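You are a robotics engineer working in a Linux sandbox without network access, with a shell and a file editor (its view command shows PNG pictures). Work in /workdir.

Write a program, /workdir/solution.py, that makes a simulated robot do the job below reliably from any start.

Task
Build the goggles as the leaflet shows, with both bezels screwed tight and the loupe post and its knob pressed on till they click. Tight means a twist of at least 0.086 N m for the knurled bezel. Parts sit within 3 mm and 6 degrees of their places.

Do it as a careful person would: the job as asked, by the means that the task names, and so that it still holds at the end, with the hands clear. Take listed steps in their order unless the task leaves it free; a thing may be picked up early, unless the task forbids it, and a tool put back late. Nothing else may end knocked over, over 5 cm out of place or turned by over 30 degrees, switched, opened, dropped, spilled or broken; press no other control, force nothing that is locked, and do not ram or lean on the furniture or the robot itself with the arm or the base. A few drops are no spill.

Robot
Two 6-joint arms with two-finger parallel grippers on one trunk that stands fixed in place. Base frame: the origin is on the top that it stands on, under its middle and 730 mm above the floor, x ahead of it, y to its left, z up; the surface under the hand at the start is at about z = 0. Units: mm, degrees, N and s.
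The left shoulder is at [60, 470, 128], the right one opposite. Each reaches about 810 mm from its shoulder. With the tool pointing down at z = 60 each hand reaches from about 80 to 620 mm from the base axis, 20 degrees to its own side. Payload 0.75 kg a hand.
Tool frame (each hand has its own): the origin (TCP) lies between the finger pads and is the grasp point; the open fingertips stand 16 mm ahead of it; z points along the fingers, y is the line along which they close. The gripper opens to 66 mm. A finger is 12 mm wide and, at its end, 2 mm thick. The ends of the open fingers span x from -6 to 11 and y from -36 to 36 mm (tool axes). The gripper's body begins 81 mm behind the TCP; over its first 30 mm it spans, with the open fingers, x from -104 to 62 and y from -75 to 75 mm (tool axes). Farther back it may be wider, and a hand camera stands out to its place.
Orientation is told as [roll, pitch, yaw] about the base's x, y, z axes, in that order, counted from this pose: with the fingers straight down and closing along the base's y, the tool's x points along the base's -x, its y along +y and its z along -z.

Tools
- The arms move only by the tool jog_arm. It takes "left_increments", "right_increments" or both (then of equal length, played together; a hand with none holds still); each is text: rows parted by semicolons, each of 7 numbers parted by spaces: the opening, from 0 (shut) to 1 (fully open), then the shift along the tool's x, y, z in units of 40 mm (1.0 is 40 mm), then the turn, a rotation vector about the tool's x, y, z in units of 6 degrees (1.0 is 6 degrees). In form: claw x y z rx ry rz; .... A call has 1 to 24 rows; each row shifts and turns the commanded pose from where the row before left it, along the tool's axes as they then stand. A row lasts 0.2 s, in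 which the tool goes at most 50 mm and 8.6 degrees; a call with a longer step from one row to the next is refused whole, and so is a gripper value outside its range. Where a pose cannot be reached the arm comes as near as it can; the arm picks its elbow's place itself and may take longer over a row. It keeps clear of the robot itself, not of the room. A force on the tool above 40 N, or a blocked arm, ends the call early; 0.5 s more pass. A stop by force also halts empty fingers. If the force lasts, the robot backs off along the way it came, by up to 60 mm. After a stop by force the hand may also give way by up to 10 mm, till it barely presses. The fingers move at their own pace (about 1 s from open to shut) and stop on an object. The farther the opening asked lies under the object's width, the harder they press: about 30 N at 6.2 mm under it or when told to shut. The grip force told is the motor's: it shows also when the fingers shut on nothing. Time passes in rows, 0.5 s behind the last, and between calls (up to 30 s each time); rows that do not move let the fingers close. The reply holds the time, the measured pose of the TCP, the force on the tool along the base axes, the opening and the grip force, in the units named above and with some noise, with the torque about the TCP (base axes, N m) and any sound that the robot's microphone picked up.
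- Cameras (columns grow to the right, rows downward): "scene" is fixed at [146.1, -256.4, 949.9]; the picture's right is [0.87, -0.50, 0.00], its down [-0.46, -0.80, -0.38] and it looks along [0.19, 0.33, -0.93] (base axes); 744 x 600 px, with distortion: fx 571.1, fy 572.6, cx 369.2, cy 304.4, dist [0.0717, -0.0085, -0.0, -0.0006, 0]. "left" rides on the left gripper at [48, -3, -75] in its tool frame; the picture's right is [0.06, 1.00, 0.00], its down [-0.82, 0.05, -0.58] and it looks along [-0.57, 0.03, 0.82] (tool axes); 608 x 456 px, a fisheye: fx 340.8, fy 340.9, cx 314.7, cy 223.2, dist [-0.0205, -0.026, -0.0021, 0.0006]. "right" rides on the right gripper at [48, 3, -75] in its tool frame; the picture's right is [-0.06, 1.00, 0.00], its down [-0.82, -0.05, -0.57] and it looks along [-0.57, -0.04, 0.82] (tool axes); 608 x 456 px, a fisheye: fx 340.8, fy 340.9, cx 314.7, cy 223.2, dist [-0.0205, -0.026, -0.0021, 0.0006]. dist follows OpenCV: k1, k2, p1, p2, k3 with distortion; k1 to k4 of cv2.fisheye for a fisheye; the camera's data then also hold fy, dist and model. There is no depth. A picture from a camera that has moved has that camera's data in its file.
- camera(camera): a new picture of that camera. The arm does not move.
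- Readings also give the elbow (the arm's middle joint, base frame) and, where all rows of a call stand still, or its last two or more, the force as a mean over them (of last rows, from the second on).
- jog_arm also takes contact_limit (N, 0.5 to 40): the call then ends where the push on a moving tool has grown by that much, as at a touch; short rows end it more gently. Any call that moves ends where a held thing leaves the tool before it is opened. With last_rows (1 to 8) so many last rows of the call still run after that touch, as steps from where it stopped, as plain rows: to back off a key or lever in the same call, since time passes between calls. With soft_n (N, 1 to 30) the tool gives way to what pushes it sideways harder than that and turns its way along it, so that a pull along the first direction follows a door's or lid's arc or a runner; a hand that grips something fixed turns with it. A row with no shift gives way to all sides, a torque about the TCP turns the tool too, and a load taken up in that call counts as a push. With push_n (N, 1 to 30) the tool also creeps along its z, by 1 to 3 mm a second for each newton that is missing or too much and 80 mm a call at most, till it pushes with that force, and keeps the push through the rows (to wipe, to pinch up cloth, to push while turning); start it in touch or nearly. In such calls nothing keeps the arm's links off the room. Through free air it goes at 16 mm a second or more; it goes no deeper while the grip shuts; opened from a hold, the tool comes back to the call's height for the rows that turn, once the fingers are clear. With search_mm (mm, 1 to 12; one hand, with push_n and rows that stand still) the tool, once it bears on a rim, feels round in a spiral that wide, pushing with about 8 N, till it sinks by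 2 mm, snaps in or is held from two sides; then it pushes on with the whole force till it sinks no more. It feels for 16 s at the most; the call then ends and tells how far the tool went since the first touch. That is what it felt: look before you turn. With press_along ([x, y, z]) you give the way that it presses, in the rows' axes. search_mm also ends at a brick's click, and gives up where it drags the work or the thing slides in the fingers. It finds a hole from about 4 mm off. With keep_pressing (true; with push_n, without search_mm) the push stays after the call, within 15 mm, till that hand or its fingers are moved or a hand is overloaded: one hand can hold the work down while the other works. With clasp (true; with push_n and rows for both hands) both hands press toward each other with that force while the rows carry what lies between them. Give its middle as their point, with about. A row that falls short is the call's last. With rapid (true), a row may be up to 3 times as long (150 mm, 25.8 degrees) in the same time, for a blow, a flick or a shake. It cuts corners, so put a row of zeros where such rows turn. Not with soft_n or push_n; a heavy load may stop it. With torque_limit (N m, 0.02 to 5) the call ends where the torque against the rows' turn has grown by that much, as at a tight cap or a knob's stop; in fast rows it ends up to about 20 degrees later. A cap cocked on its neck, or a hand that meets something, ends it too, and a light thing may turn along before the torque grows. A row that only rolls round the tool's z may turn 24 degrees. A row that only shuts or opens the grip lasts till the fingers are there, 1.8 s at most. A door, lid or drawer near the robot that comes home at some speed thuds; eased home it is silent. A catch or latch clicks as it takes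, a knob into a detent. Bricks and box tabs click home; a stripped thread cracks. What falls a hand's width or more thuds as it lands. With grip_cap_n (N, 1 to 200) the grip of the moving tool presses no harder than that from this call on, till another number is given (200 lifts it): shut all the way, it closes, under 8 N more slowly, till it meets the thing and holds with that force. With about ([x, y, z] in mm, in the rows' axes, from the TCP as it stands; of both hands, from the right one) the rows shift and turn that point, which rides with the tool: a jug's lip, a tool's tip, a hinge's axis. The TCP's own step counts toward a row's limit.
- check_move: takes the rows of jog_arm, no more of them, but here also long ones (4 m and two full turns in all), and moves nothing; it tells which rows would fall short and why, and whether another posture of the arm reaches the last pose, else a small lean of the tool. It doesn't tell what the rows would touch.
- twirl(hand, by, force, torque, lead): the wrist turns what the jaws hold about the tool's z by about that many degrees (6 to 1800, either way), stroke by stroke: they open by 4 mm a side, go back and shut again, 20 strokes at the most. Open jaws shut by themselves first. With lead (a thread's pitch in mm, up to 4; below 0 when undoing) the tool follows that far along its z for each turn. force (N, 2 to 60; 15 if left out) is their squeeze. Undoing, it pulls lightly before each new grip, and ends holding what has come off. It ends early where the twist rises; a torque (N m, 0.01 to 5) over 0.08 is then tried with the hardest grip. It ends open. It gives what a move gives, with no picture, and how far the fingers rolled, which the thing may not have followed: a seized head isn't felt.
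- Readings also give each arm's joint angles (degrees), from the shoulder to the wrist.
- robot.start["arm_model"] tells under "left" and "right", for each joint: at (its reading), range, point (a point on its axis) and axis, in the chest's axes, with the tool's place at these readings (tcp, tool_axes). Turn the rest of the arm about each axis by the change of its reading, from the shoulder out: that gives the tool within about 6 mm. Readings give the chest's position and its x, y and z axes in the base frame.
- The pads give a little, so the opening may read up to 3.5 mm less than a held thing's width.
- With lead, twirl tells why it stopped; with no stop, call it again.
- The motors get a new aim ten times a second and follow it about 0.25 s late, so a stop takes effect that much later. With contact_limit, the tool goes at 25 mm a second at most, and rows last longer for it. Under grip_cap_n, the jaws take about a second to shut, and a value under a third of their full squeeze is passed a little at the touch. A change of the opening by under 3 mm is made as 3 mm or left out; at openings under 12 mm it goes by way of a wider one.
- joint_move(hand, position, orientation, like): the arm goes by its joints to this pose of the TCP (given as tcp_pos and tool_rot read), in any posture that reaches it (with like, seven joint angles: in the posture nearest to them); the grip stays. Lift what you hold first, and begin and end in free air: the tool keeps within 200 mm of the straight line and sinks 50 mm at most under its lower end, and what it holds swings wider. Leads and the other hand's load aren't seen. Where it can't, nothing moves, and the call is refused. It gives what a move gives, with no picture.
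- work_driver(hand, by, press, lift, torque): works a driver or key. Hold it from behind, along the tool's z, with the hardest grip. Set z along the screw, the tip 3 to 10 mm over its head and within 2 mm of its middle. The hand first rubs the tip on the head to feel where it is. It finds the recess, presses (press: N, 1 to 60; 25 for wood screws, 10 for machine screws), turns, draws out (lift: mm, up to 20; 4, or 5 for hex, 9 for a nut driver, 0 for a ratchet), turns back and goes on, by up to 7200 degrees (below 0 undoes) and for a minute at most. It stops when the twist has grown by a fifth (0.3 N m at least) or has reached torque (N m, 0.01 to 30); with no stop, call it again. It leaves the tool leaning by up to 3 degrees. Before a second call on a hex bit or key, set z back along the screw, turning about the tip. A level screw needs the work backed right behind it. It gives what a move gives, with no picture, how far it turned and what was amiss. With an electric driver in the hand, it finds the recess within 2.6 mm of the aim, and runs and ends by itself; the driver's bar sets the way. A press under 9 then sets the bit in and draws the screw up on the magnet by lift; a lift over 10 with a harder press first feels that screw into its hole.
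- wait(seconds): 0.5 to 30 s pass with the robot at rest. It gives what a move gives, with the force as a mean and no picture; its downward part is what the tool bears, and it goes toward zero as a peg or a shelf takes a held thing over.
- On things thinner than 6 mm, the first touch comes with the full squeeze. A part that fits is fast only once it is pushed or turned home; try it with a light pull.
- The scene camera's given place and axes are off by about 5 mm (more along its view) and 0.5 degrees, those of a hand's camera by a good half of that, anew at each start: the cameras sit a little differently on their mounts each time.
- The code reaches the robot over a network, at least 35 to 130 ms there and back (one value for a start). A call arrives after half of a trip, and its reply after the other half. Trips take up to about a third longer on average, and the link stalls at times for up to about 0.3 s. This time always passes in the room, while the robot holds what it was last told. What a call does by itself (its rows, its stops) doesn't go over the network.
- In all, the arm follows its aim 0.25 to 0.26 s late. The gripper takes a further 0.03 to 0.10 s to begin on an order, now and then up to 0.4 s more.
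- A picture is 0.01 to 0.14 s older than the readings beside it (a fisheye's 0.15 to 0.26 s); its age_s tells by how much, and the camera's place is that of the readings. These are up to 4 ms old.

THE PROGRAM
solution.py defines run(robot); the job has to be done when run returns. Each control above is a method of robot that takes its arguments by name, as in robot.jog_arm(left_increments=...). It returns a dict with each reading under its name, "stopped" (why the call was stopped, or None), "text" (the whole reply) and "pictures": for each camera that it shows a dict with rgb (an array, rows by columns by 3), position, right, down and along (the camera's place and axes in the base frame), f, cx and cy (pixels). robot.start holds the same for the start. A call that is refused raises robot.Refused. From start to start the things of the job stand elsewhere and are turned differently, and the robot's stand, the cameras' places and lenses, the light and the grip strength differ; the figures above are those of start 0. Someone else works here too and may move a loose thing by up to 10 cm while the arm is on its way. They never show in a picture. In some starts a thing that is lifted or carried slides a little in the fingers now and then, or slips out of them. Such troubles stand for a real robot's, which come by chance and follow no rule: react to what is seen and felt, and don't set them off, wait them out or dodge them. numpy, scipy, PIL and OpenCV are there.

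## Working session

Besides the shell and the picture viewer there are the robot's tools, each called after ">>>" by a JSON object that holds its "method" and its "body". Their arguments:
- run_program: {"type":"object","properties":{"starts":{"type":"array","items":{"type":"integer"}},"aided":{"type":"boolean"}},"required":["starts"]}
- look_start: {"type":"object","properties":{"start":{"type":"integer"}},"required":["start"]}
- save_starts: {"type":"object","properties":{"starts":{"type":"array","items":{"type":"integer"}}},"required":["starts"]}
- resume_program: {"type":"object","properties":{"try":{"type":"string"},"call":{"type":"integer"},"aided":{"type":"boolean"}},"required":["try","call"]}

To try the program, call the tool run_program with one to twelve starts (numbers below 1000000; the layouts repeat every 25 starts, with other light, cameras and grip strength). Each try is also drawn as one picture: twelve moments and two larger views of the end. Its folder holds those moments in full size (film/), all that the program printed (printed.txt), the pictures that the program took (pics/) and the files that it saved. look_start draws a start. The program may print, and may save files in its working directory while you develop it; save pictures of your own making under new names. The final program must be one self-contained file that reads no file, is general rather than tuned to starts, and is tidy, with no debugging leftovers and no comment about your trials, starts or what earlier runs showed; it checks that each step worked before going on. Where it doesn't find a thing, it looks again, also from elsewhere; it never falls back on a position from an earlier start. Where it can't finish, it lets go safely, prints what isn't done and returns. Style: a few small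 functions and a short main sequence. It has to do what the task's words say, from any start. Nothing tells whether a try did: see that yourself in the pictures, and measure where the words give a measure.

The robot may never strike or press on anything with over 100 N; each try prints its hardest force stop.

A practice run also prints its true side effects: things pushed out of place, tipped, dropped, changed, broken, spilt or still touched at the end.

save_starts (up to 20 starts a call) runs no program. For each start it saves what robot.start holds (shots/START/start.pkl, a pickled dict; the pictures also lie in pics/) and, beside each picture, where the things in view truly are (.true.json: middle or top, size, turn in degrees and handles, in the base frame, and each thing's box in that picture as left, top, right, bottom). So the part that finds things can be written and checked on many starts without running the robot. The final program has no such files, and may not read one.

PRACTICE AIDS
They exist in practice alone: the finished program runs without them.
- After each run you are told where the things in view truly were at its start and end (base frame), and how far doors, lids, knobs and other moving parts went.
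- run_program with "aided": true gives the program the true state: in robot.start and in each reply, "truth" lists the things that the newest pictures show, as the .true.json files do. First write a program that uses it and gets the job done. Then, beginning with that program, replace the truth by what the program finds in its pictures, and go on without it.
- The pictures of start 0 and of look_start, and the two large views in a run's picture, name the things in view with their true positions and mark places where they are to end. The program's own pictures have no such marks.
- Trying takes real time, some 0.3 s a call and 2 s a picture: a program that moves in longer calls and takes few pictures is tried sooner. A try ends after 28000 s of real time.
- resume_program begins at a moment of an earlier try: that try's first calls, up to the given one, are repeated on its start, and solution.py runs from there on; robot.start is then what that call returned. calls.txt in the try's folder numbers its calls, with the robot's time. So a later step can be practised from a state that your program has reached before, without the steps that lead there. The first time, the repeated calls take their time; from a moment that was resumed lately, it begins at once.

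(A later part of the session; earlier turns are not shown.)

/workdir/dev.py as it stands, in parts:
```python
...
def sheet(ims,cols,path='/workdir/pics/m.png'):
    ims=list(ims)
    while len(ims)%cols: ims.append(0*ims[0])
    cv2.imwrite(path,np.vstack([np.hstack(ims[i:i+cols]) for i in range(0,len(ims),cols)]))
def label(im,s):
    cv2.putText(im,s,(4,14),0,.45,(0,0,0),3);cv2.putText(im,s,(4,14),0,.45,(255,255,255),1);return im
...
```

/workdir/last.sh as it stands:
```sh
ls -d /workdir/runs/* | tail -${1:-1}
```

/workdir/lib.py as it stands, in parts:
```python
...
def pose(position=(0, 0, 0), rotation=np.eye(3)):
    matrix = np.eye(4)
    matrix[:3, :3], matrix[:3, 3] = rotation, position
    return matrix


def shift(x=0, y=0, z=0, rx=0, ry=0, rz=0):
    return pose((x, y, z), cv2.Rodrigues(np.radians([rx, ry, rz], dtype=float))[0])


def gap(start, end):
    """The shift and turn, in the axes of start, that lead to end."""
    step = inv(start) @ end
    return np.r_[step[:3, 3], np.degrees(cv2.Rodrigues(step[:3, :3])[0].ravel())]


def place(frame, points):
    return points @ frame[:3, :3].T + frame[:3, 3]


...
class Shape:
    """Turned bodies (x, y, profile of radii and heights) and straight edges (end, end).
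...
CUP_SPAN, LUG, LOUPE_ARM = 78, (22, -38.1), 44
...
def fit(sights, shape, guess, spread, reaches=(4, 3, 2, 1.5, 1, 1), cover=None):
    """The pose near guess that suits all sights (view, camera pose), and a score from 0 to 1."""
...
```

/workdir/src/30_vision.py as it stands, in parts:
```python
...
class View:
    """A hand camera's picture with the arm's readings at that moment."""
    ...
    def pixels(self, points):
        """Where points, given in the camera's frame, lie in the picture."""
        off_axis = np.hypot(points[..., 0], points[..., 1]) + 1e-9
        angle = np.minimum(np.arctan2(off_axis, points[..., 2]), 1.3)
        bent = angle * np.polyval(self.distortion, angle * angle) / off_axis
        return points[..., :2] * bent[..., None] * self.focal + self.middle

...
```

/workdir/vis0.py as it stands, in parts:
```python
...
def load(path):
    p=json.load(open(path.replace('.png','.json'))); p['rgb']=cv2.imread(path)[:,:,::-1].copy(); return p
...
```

```bash
cd /workdir; cat src/30_vision.py src/40_world.py
```

```text
# ---------------------------------------------------------------- fitting shapes to pictures

def finger_lines(width):
    """Each finger's far edge, tip and outer edge, in the tool's frame."""
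    corners = np.array([(-17.8, 4.37, -29.8), (-1.67, 0, 16.1), (8.93, 0, 16.1), (8.23, 1.72, 16.1), (14.24, 14.78, -13.9)])
    return [(corners[[i, i + 1]] + (0, width / 2, 0)) * (1, side, 1) for side in (1, -1) for i in (0, 1, 3)]


class View:
    """A hand camera's picture with the arm's readings at that moment."""

    def __init__(self, picture, arm, joints, width):
        self.arm, self.joints, self.width = arm, joints, width
        self.focal = np.array([picture["f"], picture["fy"]])
        self.middle = np.array([picture["cx"], picture["cy"]])
        self.distortion = np.r_[np.array(picture["dist"])[::-1], 1]
        self.rgb = cv2.GaussianBlur(picture["rgb"].astype(np.float32), (0, 0), 0.8)
        light = 2 * cv2.GaussianBlur(self.rgb.mean(2), (0, 0), 8)[..., None] + 50
        self.slopes = [cv2.Sobel(self.rgb, cv2.CV_32F, *order, ksize=1) / light for order in ((1, 0), (0, 1))]
        self.strengths = None

    def camera(self):
        return self.arm.camera(self.joints)

    def pixels(self, points):
        """Where points, given in the camera's frame, lie in the picture."""
        off_axis = np.hypot(points[..., 0], points[..., 1]) + 1e-9
        angle = np.minimum(np.arctan2(off_axis, points[..., 2]), 1.3)
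        bent = angle * np.polyval(self.distortion, angle * angle) / off_axis
        return points[..., :2] * bent[..., None] * self.focal + self.middle

    def frames(self, points):
        pixels = self.pixels(points)
        inside = ((pixels > 5) & (pixels < np.array(self.rgb.shape[1::-1]) - 6)).all(-1)
        return inside & (norm(pixels - self.middle, axis=-1) < 0.98 * self.focal[0])

    def shows(self, points):
        """Which points lie in the picture and clear of the fingers."""
        free = self.frames(points)
        lines = place(inv(self.arm.mount), np.array(finger_lines(self.width)))
        for finger in (lines[:3], lines[3:]):
            sides = unit(np.cross(finger[:, 0], finger[:, 1]))
            sides *= np.sign(sides @ finger.mean((0, 1)))[:, None]
            free &= (unit(points) @ sides.T).min(-1) < -0.006
        return free

    def normals(self, points, tangents):
        along = unit(self.pixels(points + 0.1 * tangents) - self.pixels(points))
        return np.c_[-along[:, 1], along[:, 0]]

    def nearest_edges(self, pixels, normals, reach):
        """How far along each normal the likeliest edge lies, and how clear it is."""
        half = max(3, int(2.5 * reach)) + 1
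        steps = np.arange(-half, half + 0.1, 0.5)
        path = (pixels[:, None] + steps[:, None] * normals[:, None]).astype(np.float32)
        gx, gy = (cv2.remap(slope, path, None, cv2.INTER_CUBIC) for slope in self.slopes)
        nx, ny = normals.T[:, :, None, None]
        across, along = norm(gx * nx + gy * ny, axis=-1), norm(gy * nx - gx * ny, axis=-1)
        before, here, after = across[:, :-2], across[:, 1:-1], across[:, 2:]
        peak = (here > before) & (here >= after) & (here > 1.5 * along[:, 1:-1])
        offsets = steps[1:-1] + 0.25 * peak * (before - after) / np.minimum(before - 2 * here + after, -1e-9)
        weights = peak * clarity(here) * np.exp(-0.5 * (offsets / reach) ** 2)
        best = np.arange(len(pixels)), weights.argmax(1)
        return offsets[best], weights[best]

    def edge_strength(self, pixels, normals):
        """How clear an edge with each normal lies within a pixel of these places."""
        if self.strengths is None:
            angles = np.arange(8) * np.pi / 8
            across = [norm(self.slopes[0] * np.cos(a) + self.slopes[1] * np.sin(a), axis=-1) for a in angles]
            self.strengths = np.array([
                cv2.dilate(np.uint8(255 * clarity(across[k]) * (across[k] > 2 * across[k - 4]) * ridge(across[k], a)),
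                           np.ones((3, 3))) for k, a in enumerate(angles)])
        kind = np.rint(np.arctan2(normals[:, 1], normals[:, 0]) * 8 / np.pi).astype(int) % 8
        column, row = np.moveaxis(np.clip(pixels + 0.5, 0, np.array(self.rgb.shape[1::-1]) - 1).astype(int), -1, 0)
        return self.strengths[kind, row, column] / 255

    def colours(self, points):
        """The logarithms of red and of blue over green at those points that show."""
        column, row = np.rint(self.pixels(points[self.shows(points)])).astype(int).T
        logs = np.log(self.rgb[row, column] + 10)
        return logs[:, [0, 2]] - logs[:, [1]]


def clarity(slope):
    return slope ** 2 / (slope ** 2 + 0.04 ** 2)


def ridge(image, angle):
    """Where image is no lower than its two neighbours in that direction."""
    step = np.rint([np.sin(angle), np.cos(angle)]).astype(int)
    return (image >= np.roll(image, step, (0, 1))) & (image >= np.roll(image, -step, (0, 1)))


def outline(view, shape, seen, cover):
    """The shape's edge points that show, in its own and the camera's frame, and their normals."""
    eye = inv(seen)[:3, 3]
    points, tangents = shape.edges(eye)
    spots = place(seen, points)
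    keep = view.shows(spots) if shape.bodies else view.frames(spots)
    if cover:
        keep &= ~cover.hides(points, eye)
    return points[keep], spots[keep], view.normals(spots[keep], tangents[keep] @ seen[:3, :3].T)


def match(view, shape, seen, reach, cover=None):
    """Compares the shape at the pose seen (camera's frame) with the picture's edges.

    Gives the information on the pose, the pull on it, and the weight of each edge point.
    """
    points, spots, normals = outline(view, shape, seen, cover)
    if len(points) < 10:
        return np.zeros((6, 6)), np.zeros(6), np.zeros(0)
    pixels = view.pixels(spots)
    offsets, weights = view.nearest_edges(pixels, normals, reach)
    slope = np.stack([((view.pixels(spots + 0.01 * axis) - pixels) * normals).sum(1) * 100
                      for axis in seen[:3, :3].T], 1)
    slope = np.c_[slope, np.radians(np.cross(points, slope))]
    weighted = slope.T * weights * 300 / (len(points) + 50)
    return weighted @ slope, weighted @ offsets, weights


def fit(sights, shape, guess, spread, reaches=(4, 3, 2, 1.5, 1, 1), cover=None):
    """The pose near guess that suits all sights (view, camera pose), and a score from 0 to 1."""
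    found, prior = guess, np.diag(1 / np.square(spread, dtype=float))
    for reach in reaches:
        matches = [match(view, shape, inv(camera) @ found, reach, cover) for view, camera in sights]
        information, pull = (sum(m[k] for m in matches) for k in (0, 1))
        found = found @ shift(*np.linalg.solve(information + prior, pull + prior @ gap(found, guess)))
    weights = np.concatenate([m[2] for m in matches])
    return found, weights.sum() / (len(weights) + 10)


def rate(view, shape, seen, moves, cover=None):
    """Rough scores of the shape at the pose seen, shifted by each move along its own axes."""
    _, spots, normals = outline(view, shape, seen, cover)
    every = len(spots) // 120 + 1
    pixels = view.pixels(spots[::every] + (moves @ seen[:3, :3].T)[:, None])
    return view.edge_strength(pixels, normals[::every]).sum(1) / (len(spots[::every]) + 10)


def grid(half, step, axes=2):
    line = np.arange(-(half // step), half // step + 1) * step
    return np.array([(*point, 0)[:3] for point in product(line, repeat=axes)])


def scan(view, shape, centre, half, count):
    """The likeliest upright poses of the shape in the square about centre."""
    to_camera, core, peaks = inv(view.camera()), Shape(shape.bodies[:1]), []
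    for tile in centre + grid(half + 10, 30):
        seen = to_camera @ pose(tile)
        if norm(seen[:3, 3]) < 450 and view.frames(seen[:3, 3]):
            moves = grid(min(half, 16), norm(seen[:3, 3]) / 190)
            scores = rate(view, core, seen, moves)
            peaks.append((scores.max(), tile + moves[scores.argmax()]))
    spots = []
    for score, spot in sorted(peaks, key=lambda peak: -peak[0]):
        if score > 0.25 and len(spots) < count and all(norm(spot - other) > 10 for other in spots):
            spots.append(spot)
    return [best_turn(view, shape, pose(spot)) for spot in spots]


def best_turn(view, shape, guess):
    if not shape.period:
        return guess
    turns = [guess @ shift(rz=angle) for angle in np.arange(0, shape.period, 4)]
    to_camera, moves = inv(view.camera()), grid(1.5, 1.5)
    return max(turns, key=lambda turn: rate(view, shape, to_camera @ turn, moves).max())


def track(view, shape, guess, half, spread, cover=None):
    """The shape's pose within about half of guess, and its score."""
    camera = view.camera()
    seen = inv(camera) @ guess
    moves = grid(half, norm(seen[:3, 3]) / 190)
    best = moves[(rate(view, shape, seen, moves, cover) - 0.02 * norm(moves, axis=1) / (half + 1)).argmax()]
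    return fit([(view, camera)], shape, guess @ pose(best), spread, (3, 2, 1.5, 1, 1), cover)
# ---------------------------------------------------------------- the arms' true geometry

JOINTS = [0, 1, 3, 4, 5, 6]
DOWN = np.diag([-1.0, 1, -1])
ERROR_SPREAD = np.r_[5, 5, 2, 0.3, 0.4, 0.3, 1, 0.7, 0.7, 2.5, 2.5, 2.5, [0.6] * 3, [0.3] * 3]


def twists(axes, points):
    """How a degree about each axis moves the base's origin, and turns it."""
    return np.c_[np.radians(np.cross(points, axes)), axes]


def free_twists(frame):
    return np.vstack([np.c_[frame[:3, :3].T, np.zeros((3, 3))], twists(frame[:3, :3].T, frame[:3, 3])])


def effect(moves, frame):
    """What these twists do to a pose, in its own axes: one column for each."""
    shifts = moves[:, :3] + np.radians(np.cross(moves[:, 3:], frame[:3, 3]))
    return np.vstack([frame[:3, :3].T @ shifts.T, frame[:3, :3].T @ moves[:, 3:].T])


class Linkage:
    """An arm's geometry, with the errors of its foot, its joints and its flange."""

    def __init__(self, start, hand):
        model = start["arm_model"][hand]
        chest = pose(start["chest position"], np.transpose(start["chest axes"]))
        self.hand, self.side = hand, 1 if hand == "left" else -1
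        self.axes = unit(np.array(model["axis"])[JOINTS] @ chest[:3, :3].T)
        self.points = place(chest, np.array(model["point"])[JOINTS])
        self.home, self.limits = np.array(model["at"])[JOINTS], np.array(model["range"])[JOINTS]
        self.home_tool = chest @ pose(model["tcp"], Rotation.from_matrix(np.transpose(model["tool_axes"])).as_matrix())
        self.errors = np.zeros(18)
        along = unit(np.array([-0.572, 0.033 * self.side, 0.82]))
        down = unit(np.cross(along, (0.06 * self.side, 1, 0)))
        self.mount = pose((47.5, -3 * self.side, -75.3), np.c_[np.cross(down, along), down, along])

    def chain(self, joints, errors):
        """The tool's pose, and the twists of the foot, the joints and the flange."""
        foot = link = shift(*errors[:6])
        axes, points = [], []
        for axis, point, angle in zip(self.axes, self.points, joints - self.home + errors[6:12]):
            axes.append(link[:3, :3] @ axis)
            points.append(place(link, point))
            link = link @ pose(point) @ shift(0, 0, 0, *axis * angle) @ pose(-point)
        tool = link @ self.home_tool @ shift(*errors[12:])
        return tool, np.vstack([free_twists(foot), twists(np.array(axes), np.array(points)), free_twists(tool)])

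    def tool(self, joints):
        return self.chain(joints, self.errors)[0]

    def camera(self, joints):
        return self.tool(joints) @ self.mount

    def told(self, joints):
        """The tool's pose as the robot's readings and orders have it."""
        return self.chain(joints, np.zeros(18))[0]

    def solve(self, goal, joints, errors=None):
        """Joint angles near these that bring the tool to goal, or None."""
        for _ in range(30):
            tool, moves = self.chain(joints, self.errors if errors is None else errors)
            miss = gap(tool, goal)
            if norm(miss) < 0.005:
                return joints
            step = np.linalg.lstsq(effect(moves[6:12], tool), miss, rcond=1e-4)[0]
            joints = joints + step / max(1, abs(step).max() / 25)
        return None

    def read(self, reply):
        """The joint angles of a reply, refined by its finer reading of the tool's pose."""
        turn = Rotation.from_euler("xyz", reply[self.hand + "_tool_rot"], degrees=True).as_matrix()
        coarse = np.array(reply[self.hand + "_joint angles"])[JOINTS]
        fine = self.solve(pose(reply[self.hand + "_tcp_pos"], turn @ DOWN), coarse, np.zeros(18))
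        return coarse if fine is None else fine

    def find_mount(self, views):
        """Finds the camera's true place on the hand from the fingers' edges."""
        fingers, nominal = Shape(lines=finger_lines(views[0].width)), self.mount
        moves = grid(9, 0.75, axes=3)
        scores = sum(rate(view, fingers, inv(nominal), moves) for view in views)
        fits = [fit([(view, nominal) for view in views], fingers, pose(move), [5, 5, 5, 1, 1, 1], (3, 2, 2, 1.5, 1, 1))
                for move in moves[np.argsort(-scores)[:40:8]]]
        found, score = max(fits, key=lambda result: result[1])
        self.mount = inv(found) @ nominal
        return score


class Landmark:
    """A thing's pose for as long as nobody touches it, with what is known of it beforehand."""

    def __init__(self, guess, spread):
        self.pose = self.guess = guess
        self.spread, self.sightings = np.array(spread, float), []

    def add(self, view, shape, found, cover=None):
        """Notes where the view alone, free of all that was known, has the thing."""
        seen = inv(view.camera()) @ found
        information, pull, _ = match(view, shape, seen, 1, cover)
        seen = seen @ shift(*np.linalg.solve(information + 0.01 * np.eye(6), pull))
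        blur = np.diag([0.25, 0.25, 0.25, 0.15, 0.15, 0.15]) ** 2
        self.sightings.append((view.arm, view.joints, seen, inv(inv(information + 1e-6 * np.eye(6)) + blur)))


def calibrate(arms, landmarks, rounds=3):
    """Adjusts the arms' errors and the landmarks' poses till all sightings agree."""
    size = 18 * len(arms) + 6 * len(landmarks)
    for _ in range(rounds):
        spread = np.r_[np.tile(ERROR_SPREAD, len(arms)), np.ravel([mark.spread for mark in landmarks])]
        normal = np.diag(spread ** -2)
        pull = normal @ np.concatenate([-arm.errors for arm in arms] + [gap(m.pose, m.guess) for m in landmarks])
        for number, mark in enumerate(landmarks):
            for arm, joints, seen, information in mark.sightings:
                tool, moves = arm.chain(joints, arm.errors)
                miss = gap(mark.pose, tool @ arm.mount @ seen)
                slope = np.c_[-effect(moves, mark.pose), np.eye(6)]
                index = np.r_[18 * arms.index(arm) + np.arange(18), size - 6 * (len(landmarks) - number) + np.arange(6)]
                weighted = slope.T @ information / np.sqrt(1 + miss @ information @ miss / 10)
                normal[np.ix_(index, index)] += weighted @ slope
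                pull[index] += weighted @ miss
        step = np.linalg.solve(normal, pull)
        for arm, change in zip(arms, step[:18 * len(arms)].reshape(-1, 18)):
            arm.errors = arm.errors + change
        for mark, change in zip(landmarks, step[18 * len(arms):].reshape(-1, 6)):
            mark.pose = mark.pose @ shift(*change)
```

```bash
cd /workdir; cat src/50_arm.py harness.py solution.py collect.py
```

```text
# ---------------------------------------------------------------- moving an arm

REACH = 598
FRICTION = np.array([0.15, 0.95, 0.2, 0.1, 0.1, 0.1])


class Arm(Linkage):
    """Moves one arm by its true geometry, allowing for the sag and friction of its joints."""

    def __init__(self, robot, hand):
        super().__init__(robot.start, hand)
        self.robot, self.opening = robot, 66.0
        self.sag = np.array([0, 1.1, 0.45, 0, 0, 0])
        self.take(robot.start)
        self.order, self.way = self.joints - self.sag, np.zeros(6)

    def take(self, reply):
        self.reply, self.joints = reply, self.read(reply)
        self.width = reply[self.hand + "_gripper_width"]
        return reply

    def now(self):
        return self.tool(self.joints)

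    def send(self, orders, **options):
        """Plays joint orders as rows of steps of the tool."""
        rows = []
        for order in orders:
            step = gap(self.told(self.order), self.told(order)) / [40, 40, 40, 6, 6, 6]
            rows.append(" ".join(f"{value:.5f}" for value in (self.opening / 66, *step)))
            self.order = order
        return self.take(self.robot.jog_arm(**{self.hand + "_increments": "; ".join(rows)}, **options))

    def jump(self, joints):
        """Goes by the joints, through free air."""
        self.way = np.sign(joints - self.joints)
        self.order = joints - self.sag + FRICTION * self.way
        goal = self.told(self.order)
        angles = Rotation.from_matrix(goal[:3, :3] @ DOWN).as_euler("xyz", degrees=True)
        self.take(self.robot.joint_move(hand=self.hand, position=goal[:3, 3].tolist(), orientation=angles.tolist(),
                                        like=np.insert(self.order, 2, 0).tolist()))

    def posture(self, goal):
        """The joint angles for a pose of the tool, elbow up, or None if it is out of reach."""
        wrist = place(goal, np.array([0, 0, -200])) - self.points[1]
        bearing = np.degrees(np.arctan2(wrist[1], wrist[0]))
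        roll = bearing - heading(goal) + 180
        if norm(wrist) > REACH:
            return None
        joints = self.solve(goal, np.array([-self.side * bearing, 20, 65, 0, 90, -self.side * roll]))
        if joints is None or (abs(wrap(joints) - self.limits.mean(1)) > np.ptp(self.limits, axis=1) / 2 - 8).any():
            return None
        return wrap(joints)

    def lead(self, start, end):
        """How far the order has to lie from the joints while they turn from start to end."""
        sliding = np.minimum(abs(end - start) / 0.4, 1)
        return (1 - sliding) * (self.order - start) + sliding * (FRICTION * np.sign(end - start) - self.sag)

    def glide(self, goal, pace=30, **options):
        """Moves the tool along a straight line."""
        end, origin = self.posture(goal), self.now()[:3, 3]
        if end is None:
            raise Trouble(f"the {self.hand} arm cannot reach there")
        count = int(max(norm(goal[:3, 3] - origin) / pace, abs(end - self.joints)[3:].max() / 6)) + 1
        path, orders = [self.joints], []
        for share in np.arange(1, count + 1) / count:
            between = self.joints + share * (end - self.joints)
            aim = pose(origin + share * (goal[:3, 3] - origin), self.tool(between)[:3, :3])
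            exact = self.solve(aim, between)
            path.append(between if exact is None else exact)
        lead = self.lead(self.joints, end)
        orders = [joints + lead for joints in path[1:]]
        for first in range(0, len(orders), 20):
            if self.send(orders[first:first + 20], **options)["stopped"]:
                break

    def settle(self, goal, point, across, below, above, tries=40):
        """Steps till a point of the tool lies where goal has it; base, elbow and wrist do the work."""
        for _ in range(tries):
            tool, moves = self.chain(self.joints, self.errors)
            miss = place(goal, point) - place(tool, point)
            if norm(miss[:2]) < across and -above < miss[2] < below:
                return True
            step = np.r_[0.7 * miss[:2], np.clip(0.5 * miss[2], -2, 3)]
            turn = np.zeros(6)
            turn[::2] = np.linalg.solve(effect(moves[6:12:2], pose(place(tool, point)))[:3], step)
            self.send([self.order + turn])
        return False

    def grip(self, opening, **options):
        self.opening = opening
        self.send([self.order], **options)

    def look(self):
        self.send([self.order])
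        picture = self.robot.camera(camera=self.hand)["pictures"][self.hand]
        return View(picture, self, self.joints, self.width)


def hand_pose(position, yaw=0, tilt=0):
    """The tool's pose: fingers down, then leaning away from the camera by tilt."""
    return pose(position) @ shift(rz=yaw) @ pose(rotation=DOWN) @ shift(ry=-tilt)
"""dev: truth-guided survey, state saving for resume"""
from collect import *
from boot import KIND,true_pose
import re
LOG=open('log.txt','a')
def say(*a): print(*[np.round(x,2) if isinstance(x,(float,np.floating)) else x for x in a],file=LOG,flush=True)
class W: pass
def survey(robot):
    n=int(re.search(r'start(\d+)',os.getcwd()).group(1));w=W();A,V=collect(robot)
    for a in A: a.find_mount([v for v in V if v.arm is a][::2])
    tt=[t for t in truth(n) if t['name'] in KIND];tt.sort(key=lambda t:t['name']!='goggle frame')
    for rnd,half in enumerate((40,14,5,4)):
        M=[]
        for k,t in enumerate(tt if rnd else tt[:1]):
            sh=getattr(lib,KIND[t['name']]);tl=10 if t['tilt'] else .1
            m=Landmark(true_pose(t),[1,1,2 if t['tilt'] else .2,tl,tl,1]);M.append(m);m.name=t['name'];m.shape=sh
            g=old[k].pose if rnd>1 else m.pose;tl=3 if rnd<2 or t['tilt'] else .5
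            for v in V:
                if norm(v.camera()[:3,3]-g[:3,3])>420: continue
                T,s=track(v,sh,g,half,[5,5,max(1,half/3),tl,tl,5])
                if s>.5: m.add(v,sh,T)
        calibrate(A,M,6);old=M
    w.A=A;w.L,w.R=A;w.M=M;w.P={}
    for m in M: w.P[m.name.split()[0]+(('L' if m.pose[1,3]>50 else 'R') if 'bezel' in m.name else 'k' if 'knob' in m.name else '')]=m
    return w
def save(w,robot,name):
    for a in w.A: a.robot=None
    n=int(re.search(r'start(\d+)',os.getcwd()).group(1))
    pickle.dump((w,robot.n),open(f'/workdir/state/{name}_{n}.pkl','wb'));say('SAVED',name,'call',robot.n,os.path.basename(os.getcwd()))
    for a in w.A: a.robot=robot
def restore(robot,name):
    n=int(re.search(r'start(\d+)',os.getcwd()).group(1));w,k=pickle.load(open(f'/workdir/state/{name}_{n}.pkl','rb'));r=Rec(robot,k)
    for a in w.A: a.robot=r
    return w,r
SH=[]
def show(v,items,text,half=60,at=(0,0,0)):
    C=v.camera();it=[(i[0],inv(C)@i[1],*i[2:]) for i in items];c=place(it[0][1],np.array(at,float))
    SH.append(label(overlay(v,it,c,half,400),text));SH.append(overlay(v,[],c,half,400));sheet(SH[-16:],4,'sheet.png');sheet(SH[-16:],4)
def see(w,v,key,half=6,cover=None,shape=None,fresh=False):
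    m=w.P[key];sh=shape or m.shape;T,s=track(v,sh,m.pose,half,[3,3,1,.5,.5,3],cover);d=gap(m.pose,T)
    if s>.5:
        if fresh or norm(d[:2])>1.5 or abs(d[5])>1.5:
            n=Landmark(pose((*T[:2,3],m.guess[2,3]))@shift(rz=heading(T)),[50,50,*m.spread[2:5],50]);n.name,n.shape=m.name,m.shape;w.P[key]=m=n;w.M.append(n)
        m.add(v,sh,T,cover);calibrate(w.A,w.M,2)
        T,s=fit([(v,v.camera())],sh,m.pose,[2,2,.3,.2,.2,2],(2,1.5,1,1),cover)
    say('see',key,'score',s,'moved',d,'vs mark',gap(m.pose,T),'at',T[:3,3]);return T
def park(a): a.jump(a.posture(hand_pose((230,400*a.side,250),-30*a.side)))
def up(T,h): return pose((0,0,h))@T
def state(a,tag): r=a.reply;say(tag,'tip',place(a.now(),np.array([3.6,0,16])),'w',a.width,'F',r[a.hand+'_contact_force'],'M',r[a.hand+'_moment'],'stop',r['stopped'],'|',[l for l in r['text'].split('\n') if not re.match(r'(left|right)_|chest|clock',l)])
import sys; sys.path.insert(0,'/workdir')
from harness import *
def run(robot):
    r=Rec(robot);w=survey(r);save(w,r,'survey')
    a=w.L;P=np.array([3.6,0,16-2.2])
    def grasp(T,yaw): return hand_pose(place(T,np.array([0,0,4.])),yaw)@pose(-P)
    G=grasp(w.P['orange'].pose,-35);a.jump(a.posture(up(G,90)));a.glide(up(G,40))
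    v=a.look();T=see(w,v,'orange');show(v,[(LENS,T)],'lens');G=grasp(T,-35)
    a.grip(58);a.glide(up(G,5),pace=12);say(a.settle(G,P,1,.4,.4),r.n);state(a,'at grasp')
    a.grip(0);state(a,'shut');hold=inv(a.now())@T;say('hold',gap(inv(G)@T,hold))
    a.glide(up(a.now(),40),pace=12);state(a,'lifted');v=a.look()
    H,s=fit([(v,a.mount)],LENS,hold,[2,1,1,2,5,.1]);say('in hand',s,gap(hold,H),H[:3,3]);show(v,[(LENS,a.now()@H)],'held')
    F=w.P['goggle'].pose;seat=F@shift(z=36);G=hand_pose(seat[:3,3],-50)@pose(-H[:3,3])
    a.glide(up(a.now(),50));a.glide(up(G,60)@shift(x=-35))
    for k,g in enumerate((up(G,60)@shift(x=-35),up(G,15))):
        a.glide(g);v=a.look();H,s=fit([(v,a.mount)],LENS,H,[2,1,1,2,5,.1]);say('in hand',s,H[:3,3],lean(a.now()@H))
        cover=LENS.at(inv(F)@a.now()@H);F=see(w,v,'goggle',cover=cover);show(v,[(FRAME,F,cover),(LENS,a.now()@H)],'frame',80,(0,20,30))
    w.H=H;w.F=F;save(w,r,'lensover');r.dump()
from dev import *
S=[(290,60,190,10,0),(330,100,170,85,0),(390,115,200,45,5),(350,110,230,-55,-5),(350,240,230,0,-5),(260,90,230,-90,-10),(150,200,240,0,-15),(240,110,220,140,0)]
def collect(robot):
    A=[Arm(robot,h) for h in('left','right')];V=[]
    park=lambda a:a.jump(a.posture(hand_pose((230,400*a.side,250),-30*a.side)))
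    park(A[0])
    for a in A[::-1]:
        for x,y,z,yaw,t in S:
            a.jump(a.posture(hand_pose((x,50+a.side*y,z),-a.side*yaw,t)));V.append(a.look())
        park(a)
    return A,V
```

```bash
cd /workdir; cat dev.py boot.py lg.sh build.sh; cat shots/2/pics/*right*.true.json | head -50; ls shots/2 shots/2/pics
```

```text
import sys,pickle,time,glob,json,os
sys.path.insert(0,'/workdir')
from lib import *
import lib
np.set_printoptions(precision=2,suppress=True,linewidth=200)
def overlay(view,items,centre=None,half=None,size=500,raw=None):
    """items: (shape, seen pose[, cover]); crop about camera-frame point centre, half in mm; rotated 180"""
    if centre is None: c=np.array([304,228.]);h=304
    else: c=view.pixels(np.array(centre,float));h=half*341/norm(centre)
    k=size/(2*h);M=np.array([[-k,0,size/2+k*c[0]],[0,-k,size/2+k*c[1]]])
    im=cv2.warpAffine(np.uint8(view.rgb if raw is None else raw)[:,:,::-1],M,(size,size),flags=cv2.INTER_CUBIC)
    for it in items:
        sh,T=it[:2];eye=inv(T)[:3,3];P,D=sh.edges(eye)
        if len(it)>2 and it[2]: P=P[~it[2].hides(P,eye)]
        X=place(T,P);ok=view.shows(X)
        for u,o in zip(view.pixels(X)@M[:,:2].T+M[:,2],ok): cv2.circle(im,tuple(np.rint(u*8).astype(int).tolist()),7,(255,255,0) if o else (255,0,255),-1,cv2.LINE_AA,3)
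    return im
def sheet(ims,cols,path='/workdir/pics/m.png'):
    ims=list(ims)
    while len(ims)%cols: ims.append(0*ims[0])
    cv2.imwrite(path,np.vstack([np.hstack(ims[i:i+cols]) for i in range(0,len(ims),cols)]))
def label(im,s):
    cv2.putText(im,s,(4,14),0,.45,(0,0,0),3);cv2.putText(im,s,(4,14),0,.45,(255,255,255),1);return im
class Rec:
    """robot proxy that records calls"""
    def __init__(s,robot,n0=0): s._r=robot;s.start=robot.start;s.Refused=robot.Refused;s.log=[];s.n=n0
    def __getattr__(s,k):
        f=getattr(s._r,k)
        def g(**kw):
            r=f(**kw);s.n+=1;s.log.append((k,kw,pack(r)));return r
        return g
    def dump(s,path='calls.pkl'): pickle.dump((pack(s.start),s.log),open(path,'wb'))
def pack(r):
    r={k:v for k,v in r.items() if k not in('left','right','scene')}
    if r.get('pictures'): r['pictures']={h:{**p,'rgb':cv2.imencode('.png',p['rgb'])[1]} for h,p in r['pictures'].items()}
    return r
def unpack(r):
    if r.get('pictures'): r={**r,'pictures':{h:{**p,'rgb':cv2.imdecode(p['rgb'],1)} for h,p in r['pictures'].items()}}
    return r
class Replay:
    class Refused(Exception): pass
    def __init__(s,path): st,s.log=pickle.load(open(path,'rb'));s.start=unpack(st);s.n=0
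    def __getattr__(s,k):
        def g(**kw):
            if s.n>=len(s.log) or s.log[s.n][0]!=k: raise EOFError('replay ends at %d'%s.n)
            s.n+=1;return unpack(s.log[s.n-1][2])
        return g
def truth(n):
    T={}
    for c in ['scene','left','right']:
        for t in json.load(open(f'/workdir/shots/{n%25}/pics/000_{c}.true.json'))['things']:
            if 'size' in t: T[t['name'],tuple(t['centre'])]=t
    return list(T.values())
from collect import *
KIND={'goggle frame':'FRAME','green lens':'LENS','orange lens':'LENS','copper cog fret':'FRET','silver cross fret':'FRET','large loupe':'LARGE_LOUPE','small loupe':'SMALL_LOUPE','knurled bezel':'BEZEL','loupe post':'POST','copper knob':'KNOB'}
def true_pose(t):
    c=np.array(t['centre'],float);k=KIND[t['name']];z=t['foot_top_z'][0] if not t['tilt'] else c[2]-6;T=pose((c[0],c[1],z))
    if k=='FRAME': return T@shift(rz=t['yaw']+90)@shift(y=-CUP_SPAN/2)
    if 'LOUPE' in k: return T@shift(rz=t['yaw'])@shift(x=-(t['size'][0]-t['size'][1])/2)
    return T
def sight(view,shape,guess,half,tilt=3):
    C=view.camera();key=inv(C)@guess
    if not view.frames(key[:3,3]) or norm(key[:3,3])>420: return
    mv=grid(half,norm(key[:3,3])/190);sc=rate(view,shape,key,mv)
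    if sc.max()<.25: return
    T,s=fit([(view,C)],shape,guess@pose(mv[sc.argmax()]),[5,5,max(1,half/3),tilt,tilt,5])
    I,_,w=match(view,shape,inv(C)@T,1)
    if s>.4: return inv(C)@T,I,s
def boot(d):
    n=int(d.split('start')[1]);A,V=collect(Replay(d+'/calls.pkl'))
    ms=[a.find_mount([v for v in V if v.arm is a][::2]) for a in A]
    tt=[t for t in truth(n) if t['name'] in KIND];tt.sort(key=lambda t:t['name']!='goggle frame')
    for rnd,half in enumerate((40,14,5,4)):
        M=[]
        for k,t in enumerate(tt if rnd else tt[:1]):
            sh=getattr(lib,KIND[t['name']]);tl=10 if t['tilt'] else .1
            m=Landmark(true_pose(t),[1,1,2 if t['tilt'] else .2,tl,tl,1]);M.append(m);m.name=t['name'];m.scores={}
            g=old[k].pose if rnd>1 else m.pose
            for i,v in enumerate(V):
                r=sight(v,sh,g,half,3 if rnd<2 or t['tilt'] else .5)
                if r: m.add(v,*r[:2]);m.scores[i]=r[2]
        calibrate(A,M,6);old=M
    return A,V,M,ms
if __name__=='__main__':
    from multiprocessing import Pool
    def job(d):
        t=time.time();A,V,M,ms=boot(d)
        miss=np.array([gap(m.pose,v.camera()@s) for m in M for v,s,I in m.sightings])
        out='%s mount %.2f %.2f miss %s '%(d[9:],*ms,np.median(abs(miss),0))+' '.join('%s %d:%.2f'%(m.name.split()[0][:3]+m.name.split()[-1][:2],len(m.scores),np.mean(list(m.scores.values()) or [0])) for m in M)+' %.0fs'%(time.time()-t)
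        pickle.dump(([(a.errors,a.mount) for a in A],[(m.name,m.pose,m.scores) for m in M]),open(d+'/boot.pkl','wb'));return out
    for o in Pool(2).imap(job,sorted(glob.glob('runs/013*'))): print(o)
for d in $(/workdir/last.sh ${1:-1}); do echo $d; cat $d/log.txt | sed 's/  */ /g'; tail -5 $d/printed.txt; done
#!/bin/bash
cd /workdir; python - <<'P'
import glob
open('lib.py','w').write('\n\n\n'.join(open(f).read().strip('\n') for f in sorted(glob.glob('src/*.py')))+'\n')
P
{"time_s": 0.0, "things": [{"name": "goggle frame", "centre": [325.0, 50.0, 27.0], "size": [272.0, 58.0, 36.0], "yaw": -90.0, "tilt": 0, "foot_top_z": [9.0, 45.0], "box": [379, 32, 614, 142]}, {"name": "green lens", "centre": [350.0, -165.0, 21.0], "size": [48.0, 48.0, 4.0], "yaw": -90.0, "tilt": 0, "foot_top_z": [19.0, 23.0], "box": [262, 68, 319, 124]}, {"name": "orange lens", "centre": [415.0, 220.0, 21.0], "size": [48.0, 48.0, 4.0], "yaw": -90.0, "tilt": 0, "foot_top_z": [19.0, 23.0], "box": [592, 161, 619, 200]}, {"name": "copper cog fret", "centre": [415.0, -110.0, 21.0], "size": [48.0, 48.0, 3.0], "yaw": -90.0, "tilt": 0, "foot_top_z": [19.0, 22.0], "box": [328, 140, 381, 187]}, {"name": "silver cross fret", "centre": [350.0, 265.0, 21.0], "size": [48.0, 48.0, 3.0], "yaw": -90.0, "tilt": 0, "foot_top_z": [19.0, 22.0], "box": [620, 117, 648, 163]}, {"name": "large loupe", "centre": [455.0, 37.0, 15.0], "size": [67.0, 34.0, 12.0], "yaw": -4.0, "tilt": 0, "foot_top_z": [9.0, 21.0]}, {"name": "small loupe", "centre": [479.0, -111.0, 15.0], "size": [62.0, 24.0, 12.0], "yaw": -110.0, "tilt": 0, "foot_top_z": [9.0, 21.0], "box": [321, 202, 378, 231]}, {"name": "knurled bezel", "centre": [275.0, 225.0, 15.0], "size": [59.0, 59.0, 12.0], "yaw": -90.0, "tilt": 0, "foot_top_z": [9.0, 21.0], "box": [598,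 39, 651, 117]}, {"name": "knurled bezel", "centre": [241.0, -208.0, 15.0], "size": [59.0, 59.0, 12.0], "yaw": -128.0, "tilt": 0, "foot_top_z": [9.0, 21.0], "box": [192, -57, 276, 16]}, {"name": "loupe post", "centre": [440.0, -35.0, 40.0], "size": [14.0, 14.0, 62.0], "yaw": -90.0, "tilt": 0, "foot_top_z": [9.0, 71.0]}, {"name": "copper knob", "centre": [485.0, -177.0, 17.0], "size": [16.0, 16.0, 15.0], "yaw": -17.0, "tilt": 0, "foot_top_z": [9.0, 24.0], "box": [278, 213, 295, 231]}, {"name": "beige project board", "centre": [370.0, 50.0, 10.0], "size": [860.0, 330.0, 19.0], "yaw": -90.0, "tilt": 0, "foot_top_z": [0.0, 19.0], "box": [36, -25, 673, 248]}, {"name": "goggles leaflet", "centre": [640.0, 50.0, 133.0], "size": [420.0, 193.0, 265.0], "yaw": -90.0, "tilt": 0, "foot_top_z": [0.0, 265.0], "box": [292, 247, 601, 511]}]}shots/2:
pics
start.pkl

shots/2/pics:
000_left.json
000_left.png
000_left.true.json
000_right.json
000_right.png
000_right.true.json
000_scene.json
000_scene.png
000_scene.true.json
```

View /workdir/start0/pics/000_scene.png

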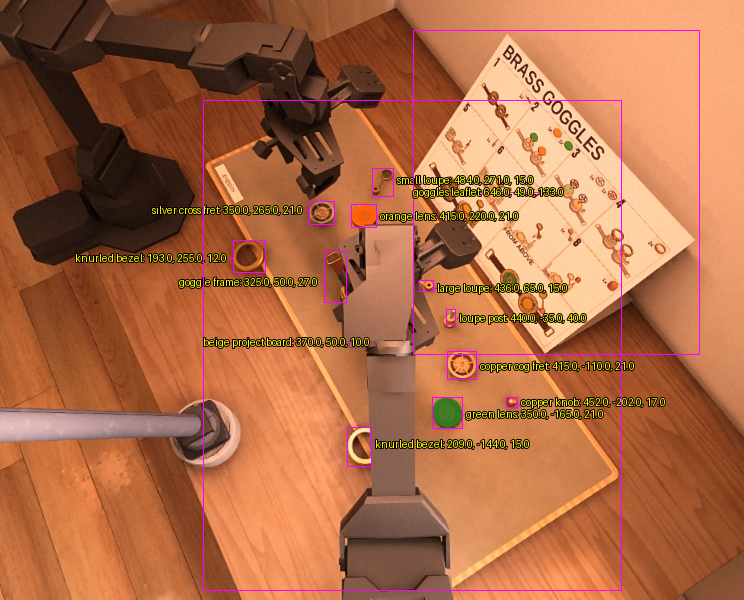

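```bash
cd /workdir; ls runs/004_start2/pics | tr '\n' ' '; python -c "
import cv2
im=cv2.imread('runs/004_start2/pics/052_right.png');im=cv2.rotate(im,cv2.ROTATE_180);cv2.imwrite('pics/m.png',cv2.resize(im,None,fx=2,fy=2,interpolation=cv2.INTER_CUBIC))"
```

```text
000_left.json 000_left.png 000_right.json 000_right.png 000_scene.json 000_scene.png 004_left.json 004_left.png 008_left.json 008_left.png 011_left.json 011_left.png 015_left.json 015_left.png 018_left.json 018_left.png 021_left.json 021_left.png 025_left.json 025_left.png 028_left.json 028_left.png 032_left.json 032_left.png 035_left.json 035_left.png 040_right.json 040_right.png 043_right.json 043_right.png 048_right.json 048_right.png 052_right.json 052_right.png 055_right.json 055_right.png 059_right.json 059_right.png 062_right.json 062_right.png 
```

View /workdir/pics/m.png

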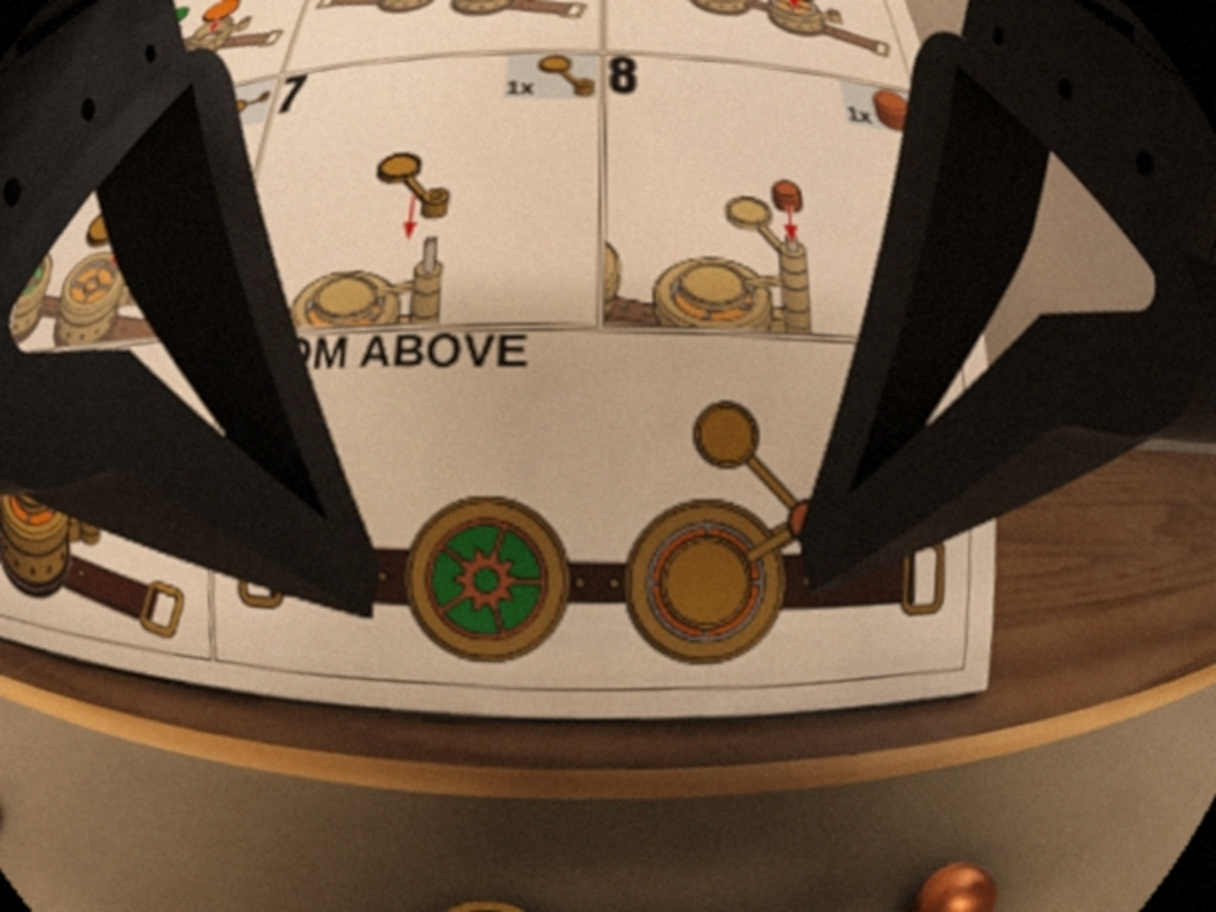

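```bash
cd /workdir; cat > leaf.py <<'E'
from dev import *
from scipy.optimize import least_squares
ims=[]
for nm in ('048','052','055','059'):
    j=json.load(open(f'runs/004_start2/pics/{nm}_right.json'));im=cv2.imread(f'runs/004_start2/pics/{nm}_right.png')
    ims.append(label(cv2.rotate(im,cv2.ROTATE_180),nm))
print(j)
sheet(ims,2)
E
python leaf.py
```

```text
{'position': [236.3, -16.9, 88.1], 'right': [0.0456, 0.999, 0.0004], 'down': [0.358, -0.0167, 0.9336], 'along': [0.9326, -0.0424, -0.3584], 'f': 340.8, 'cx': 314.7, 'cy': 223.2, 'fy': 340.9, 'dist': [-0.0205, -0.026, -0.0021, 0.0006], 'model': 'fisheye', 'age_s': 0.214}
```

View /workdir/pics/m.png

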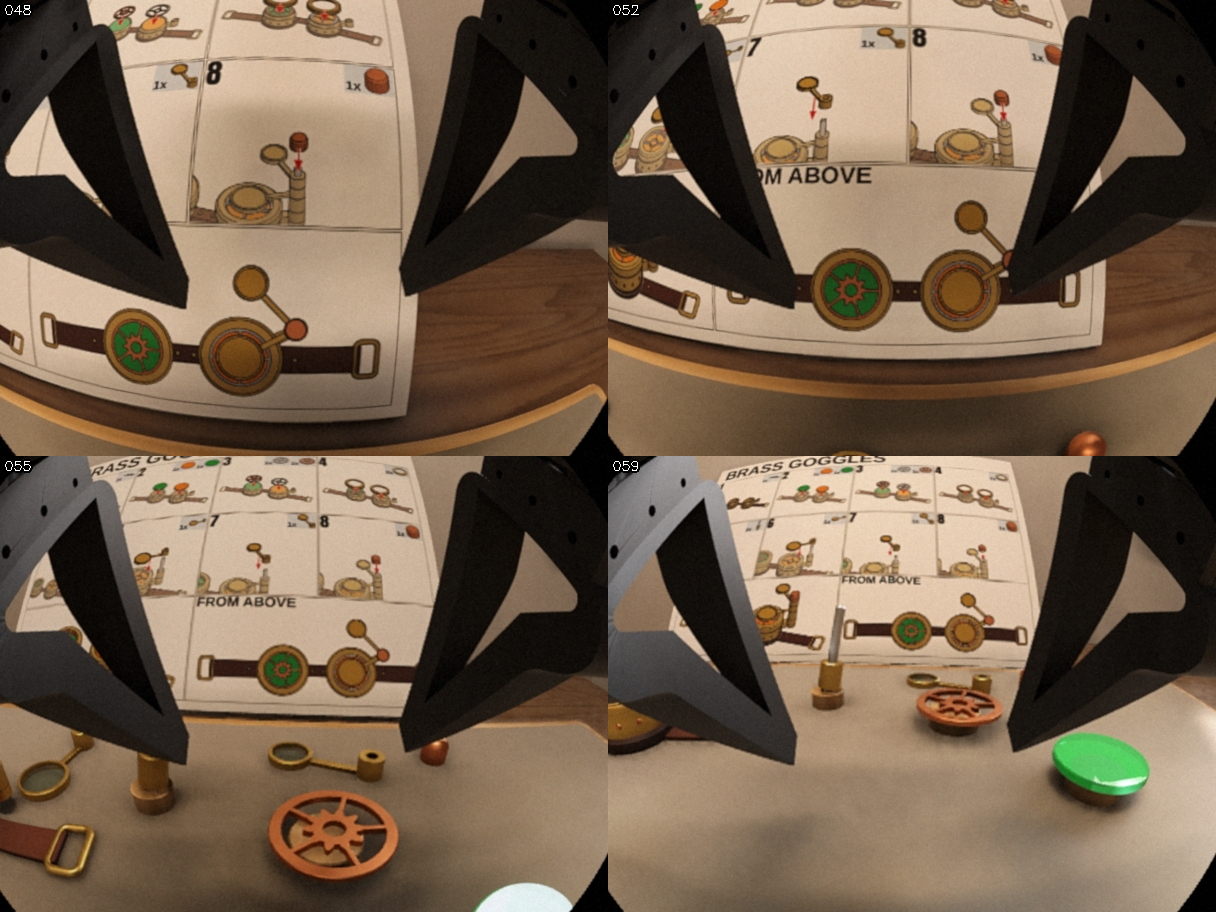

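```bash
cd /workdir; cat > leaf.py <<'E'
from dev import *
j=json.load(open('runs/004_start2/pics/048_right.json'));j['rgb']=cv2.imread('runs/004_start2/pics/048_right.png')[:,:,::-1]
v=View(j,None,None,66);v.shows=v.frames
K=np.array([[j['f'],0,j['cx']],[0,j['fy'],j['cy']],[0,0,1]])
px=np.array([[138,346],[239,355],[296,329],[49,331],[365,359],[250,283]],float);px=np.array([607,455])-px
u=cv2.fisheye.undistortPoints(px[None],K,np.array(j['dist']))[0]
X=np.array([[0,78,0],[0,0,0],[22,-38.1,0],[0,168,0],[0,-90,0],[55.7,-9.8,0]],float)
ok,r,t=cv2.solvePnP(X,u,np.eye(3),None,flags=cv2.SOLVEPNP_IPPE);T=pose(t.ravel(),cv2.Rodrigues(r)[0])
ring=lambda x,y,r:(x,y,[(r,0),(0,0.01)])
sh=Shape([ring(0,0,29.8),ring(0,78,29.8),ring(22,-38.1,8)])
T,s=fit([(v,np.eye(4))],sh,T,[5,5,20,10,10,10],(3,2,2,1.5,1,1,1));print(s)
S=Shape([ring(0,0,12)]);F,s=fit([(v,np.eye(4))],S,T@shift(55.7,-9.8),[5,5,.01,.01,.01,.01]);c=gap(T,F)[:2];print(s,c,np.degrees(np.arctan2(-38.1-c[1],22-c[0])),norm(c-LUG))
g=np.stack(np.meshgrid(np.arange(190,-110,-.25),np.arange(90,-50,-.25)),-1)
p=v.pixels(place(T,np.dstack([g[...,1],g[...,0],0*g[...,0]]))).astype(np.float32)
cv2.imwrite('pics/m.png',cv2.remap(j['rgb'][:,:,::-1],p,None,cv2.INTER_CUBIC))
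E
python leaf.py
```

```text
0.6165013895606396
0.7264950042148505 [55.39 -9.36] -139.2777742344704 44.05985318023249
```

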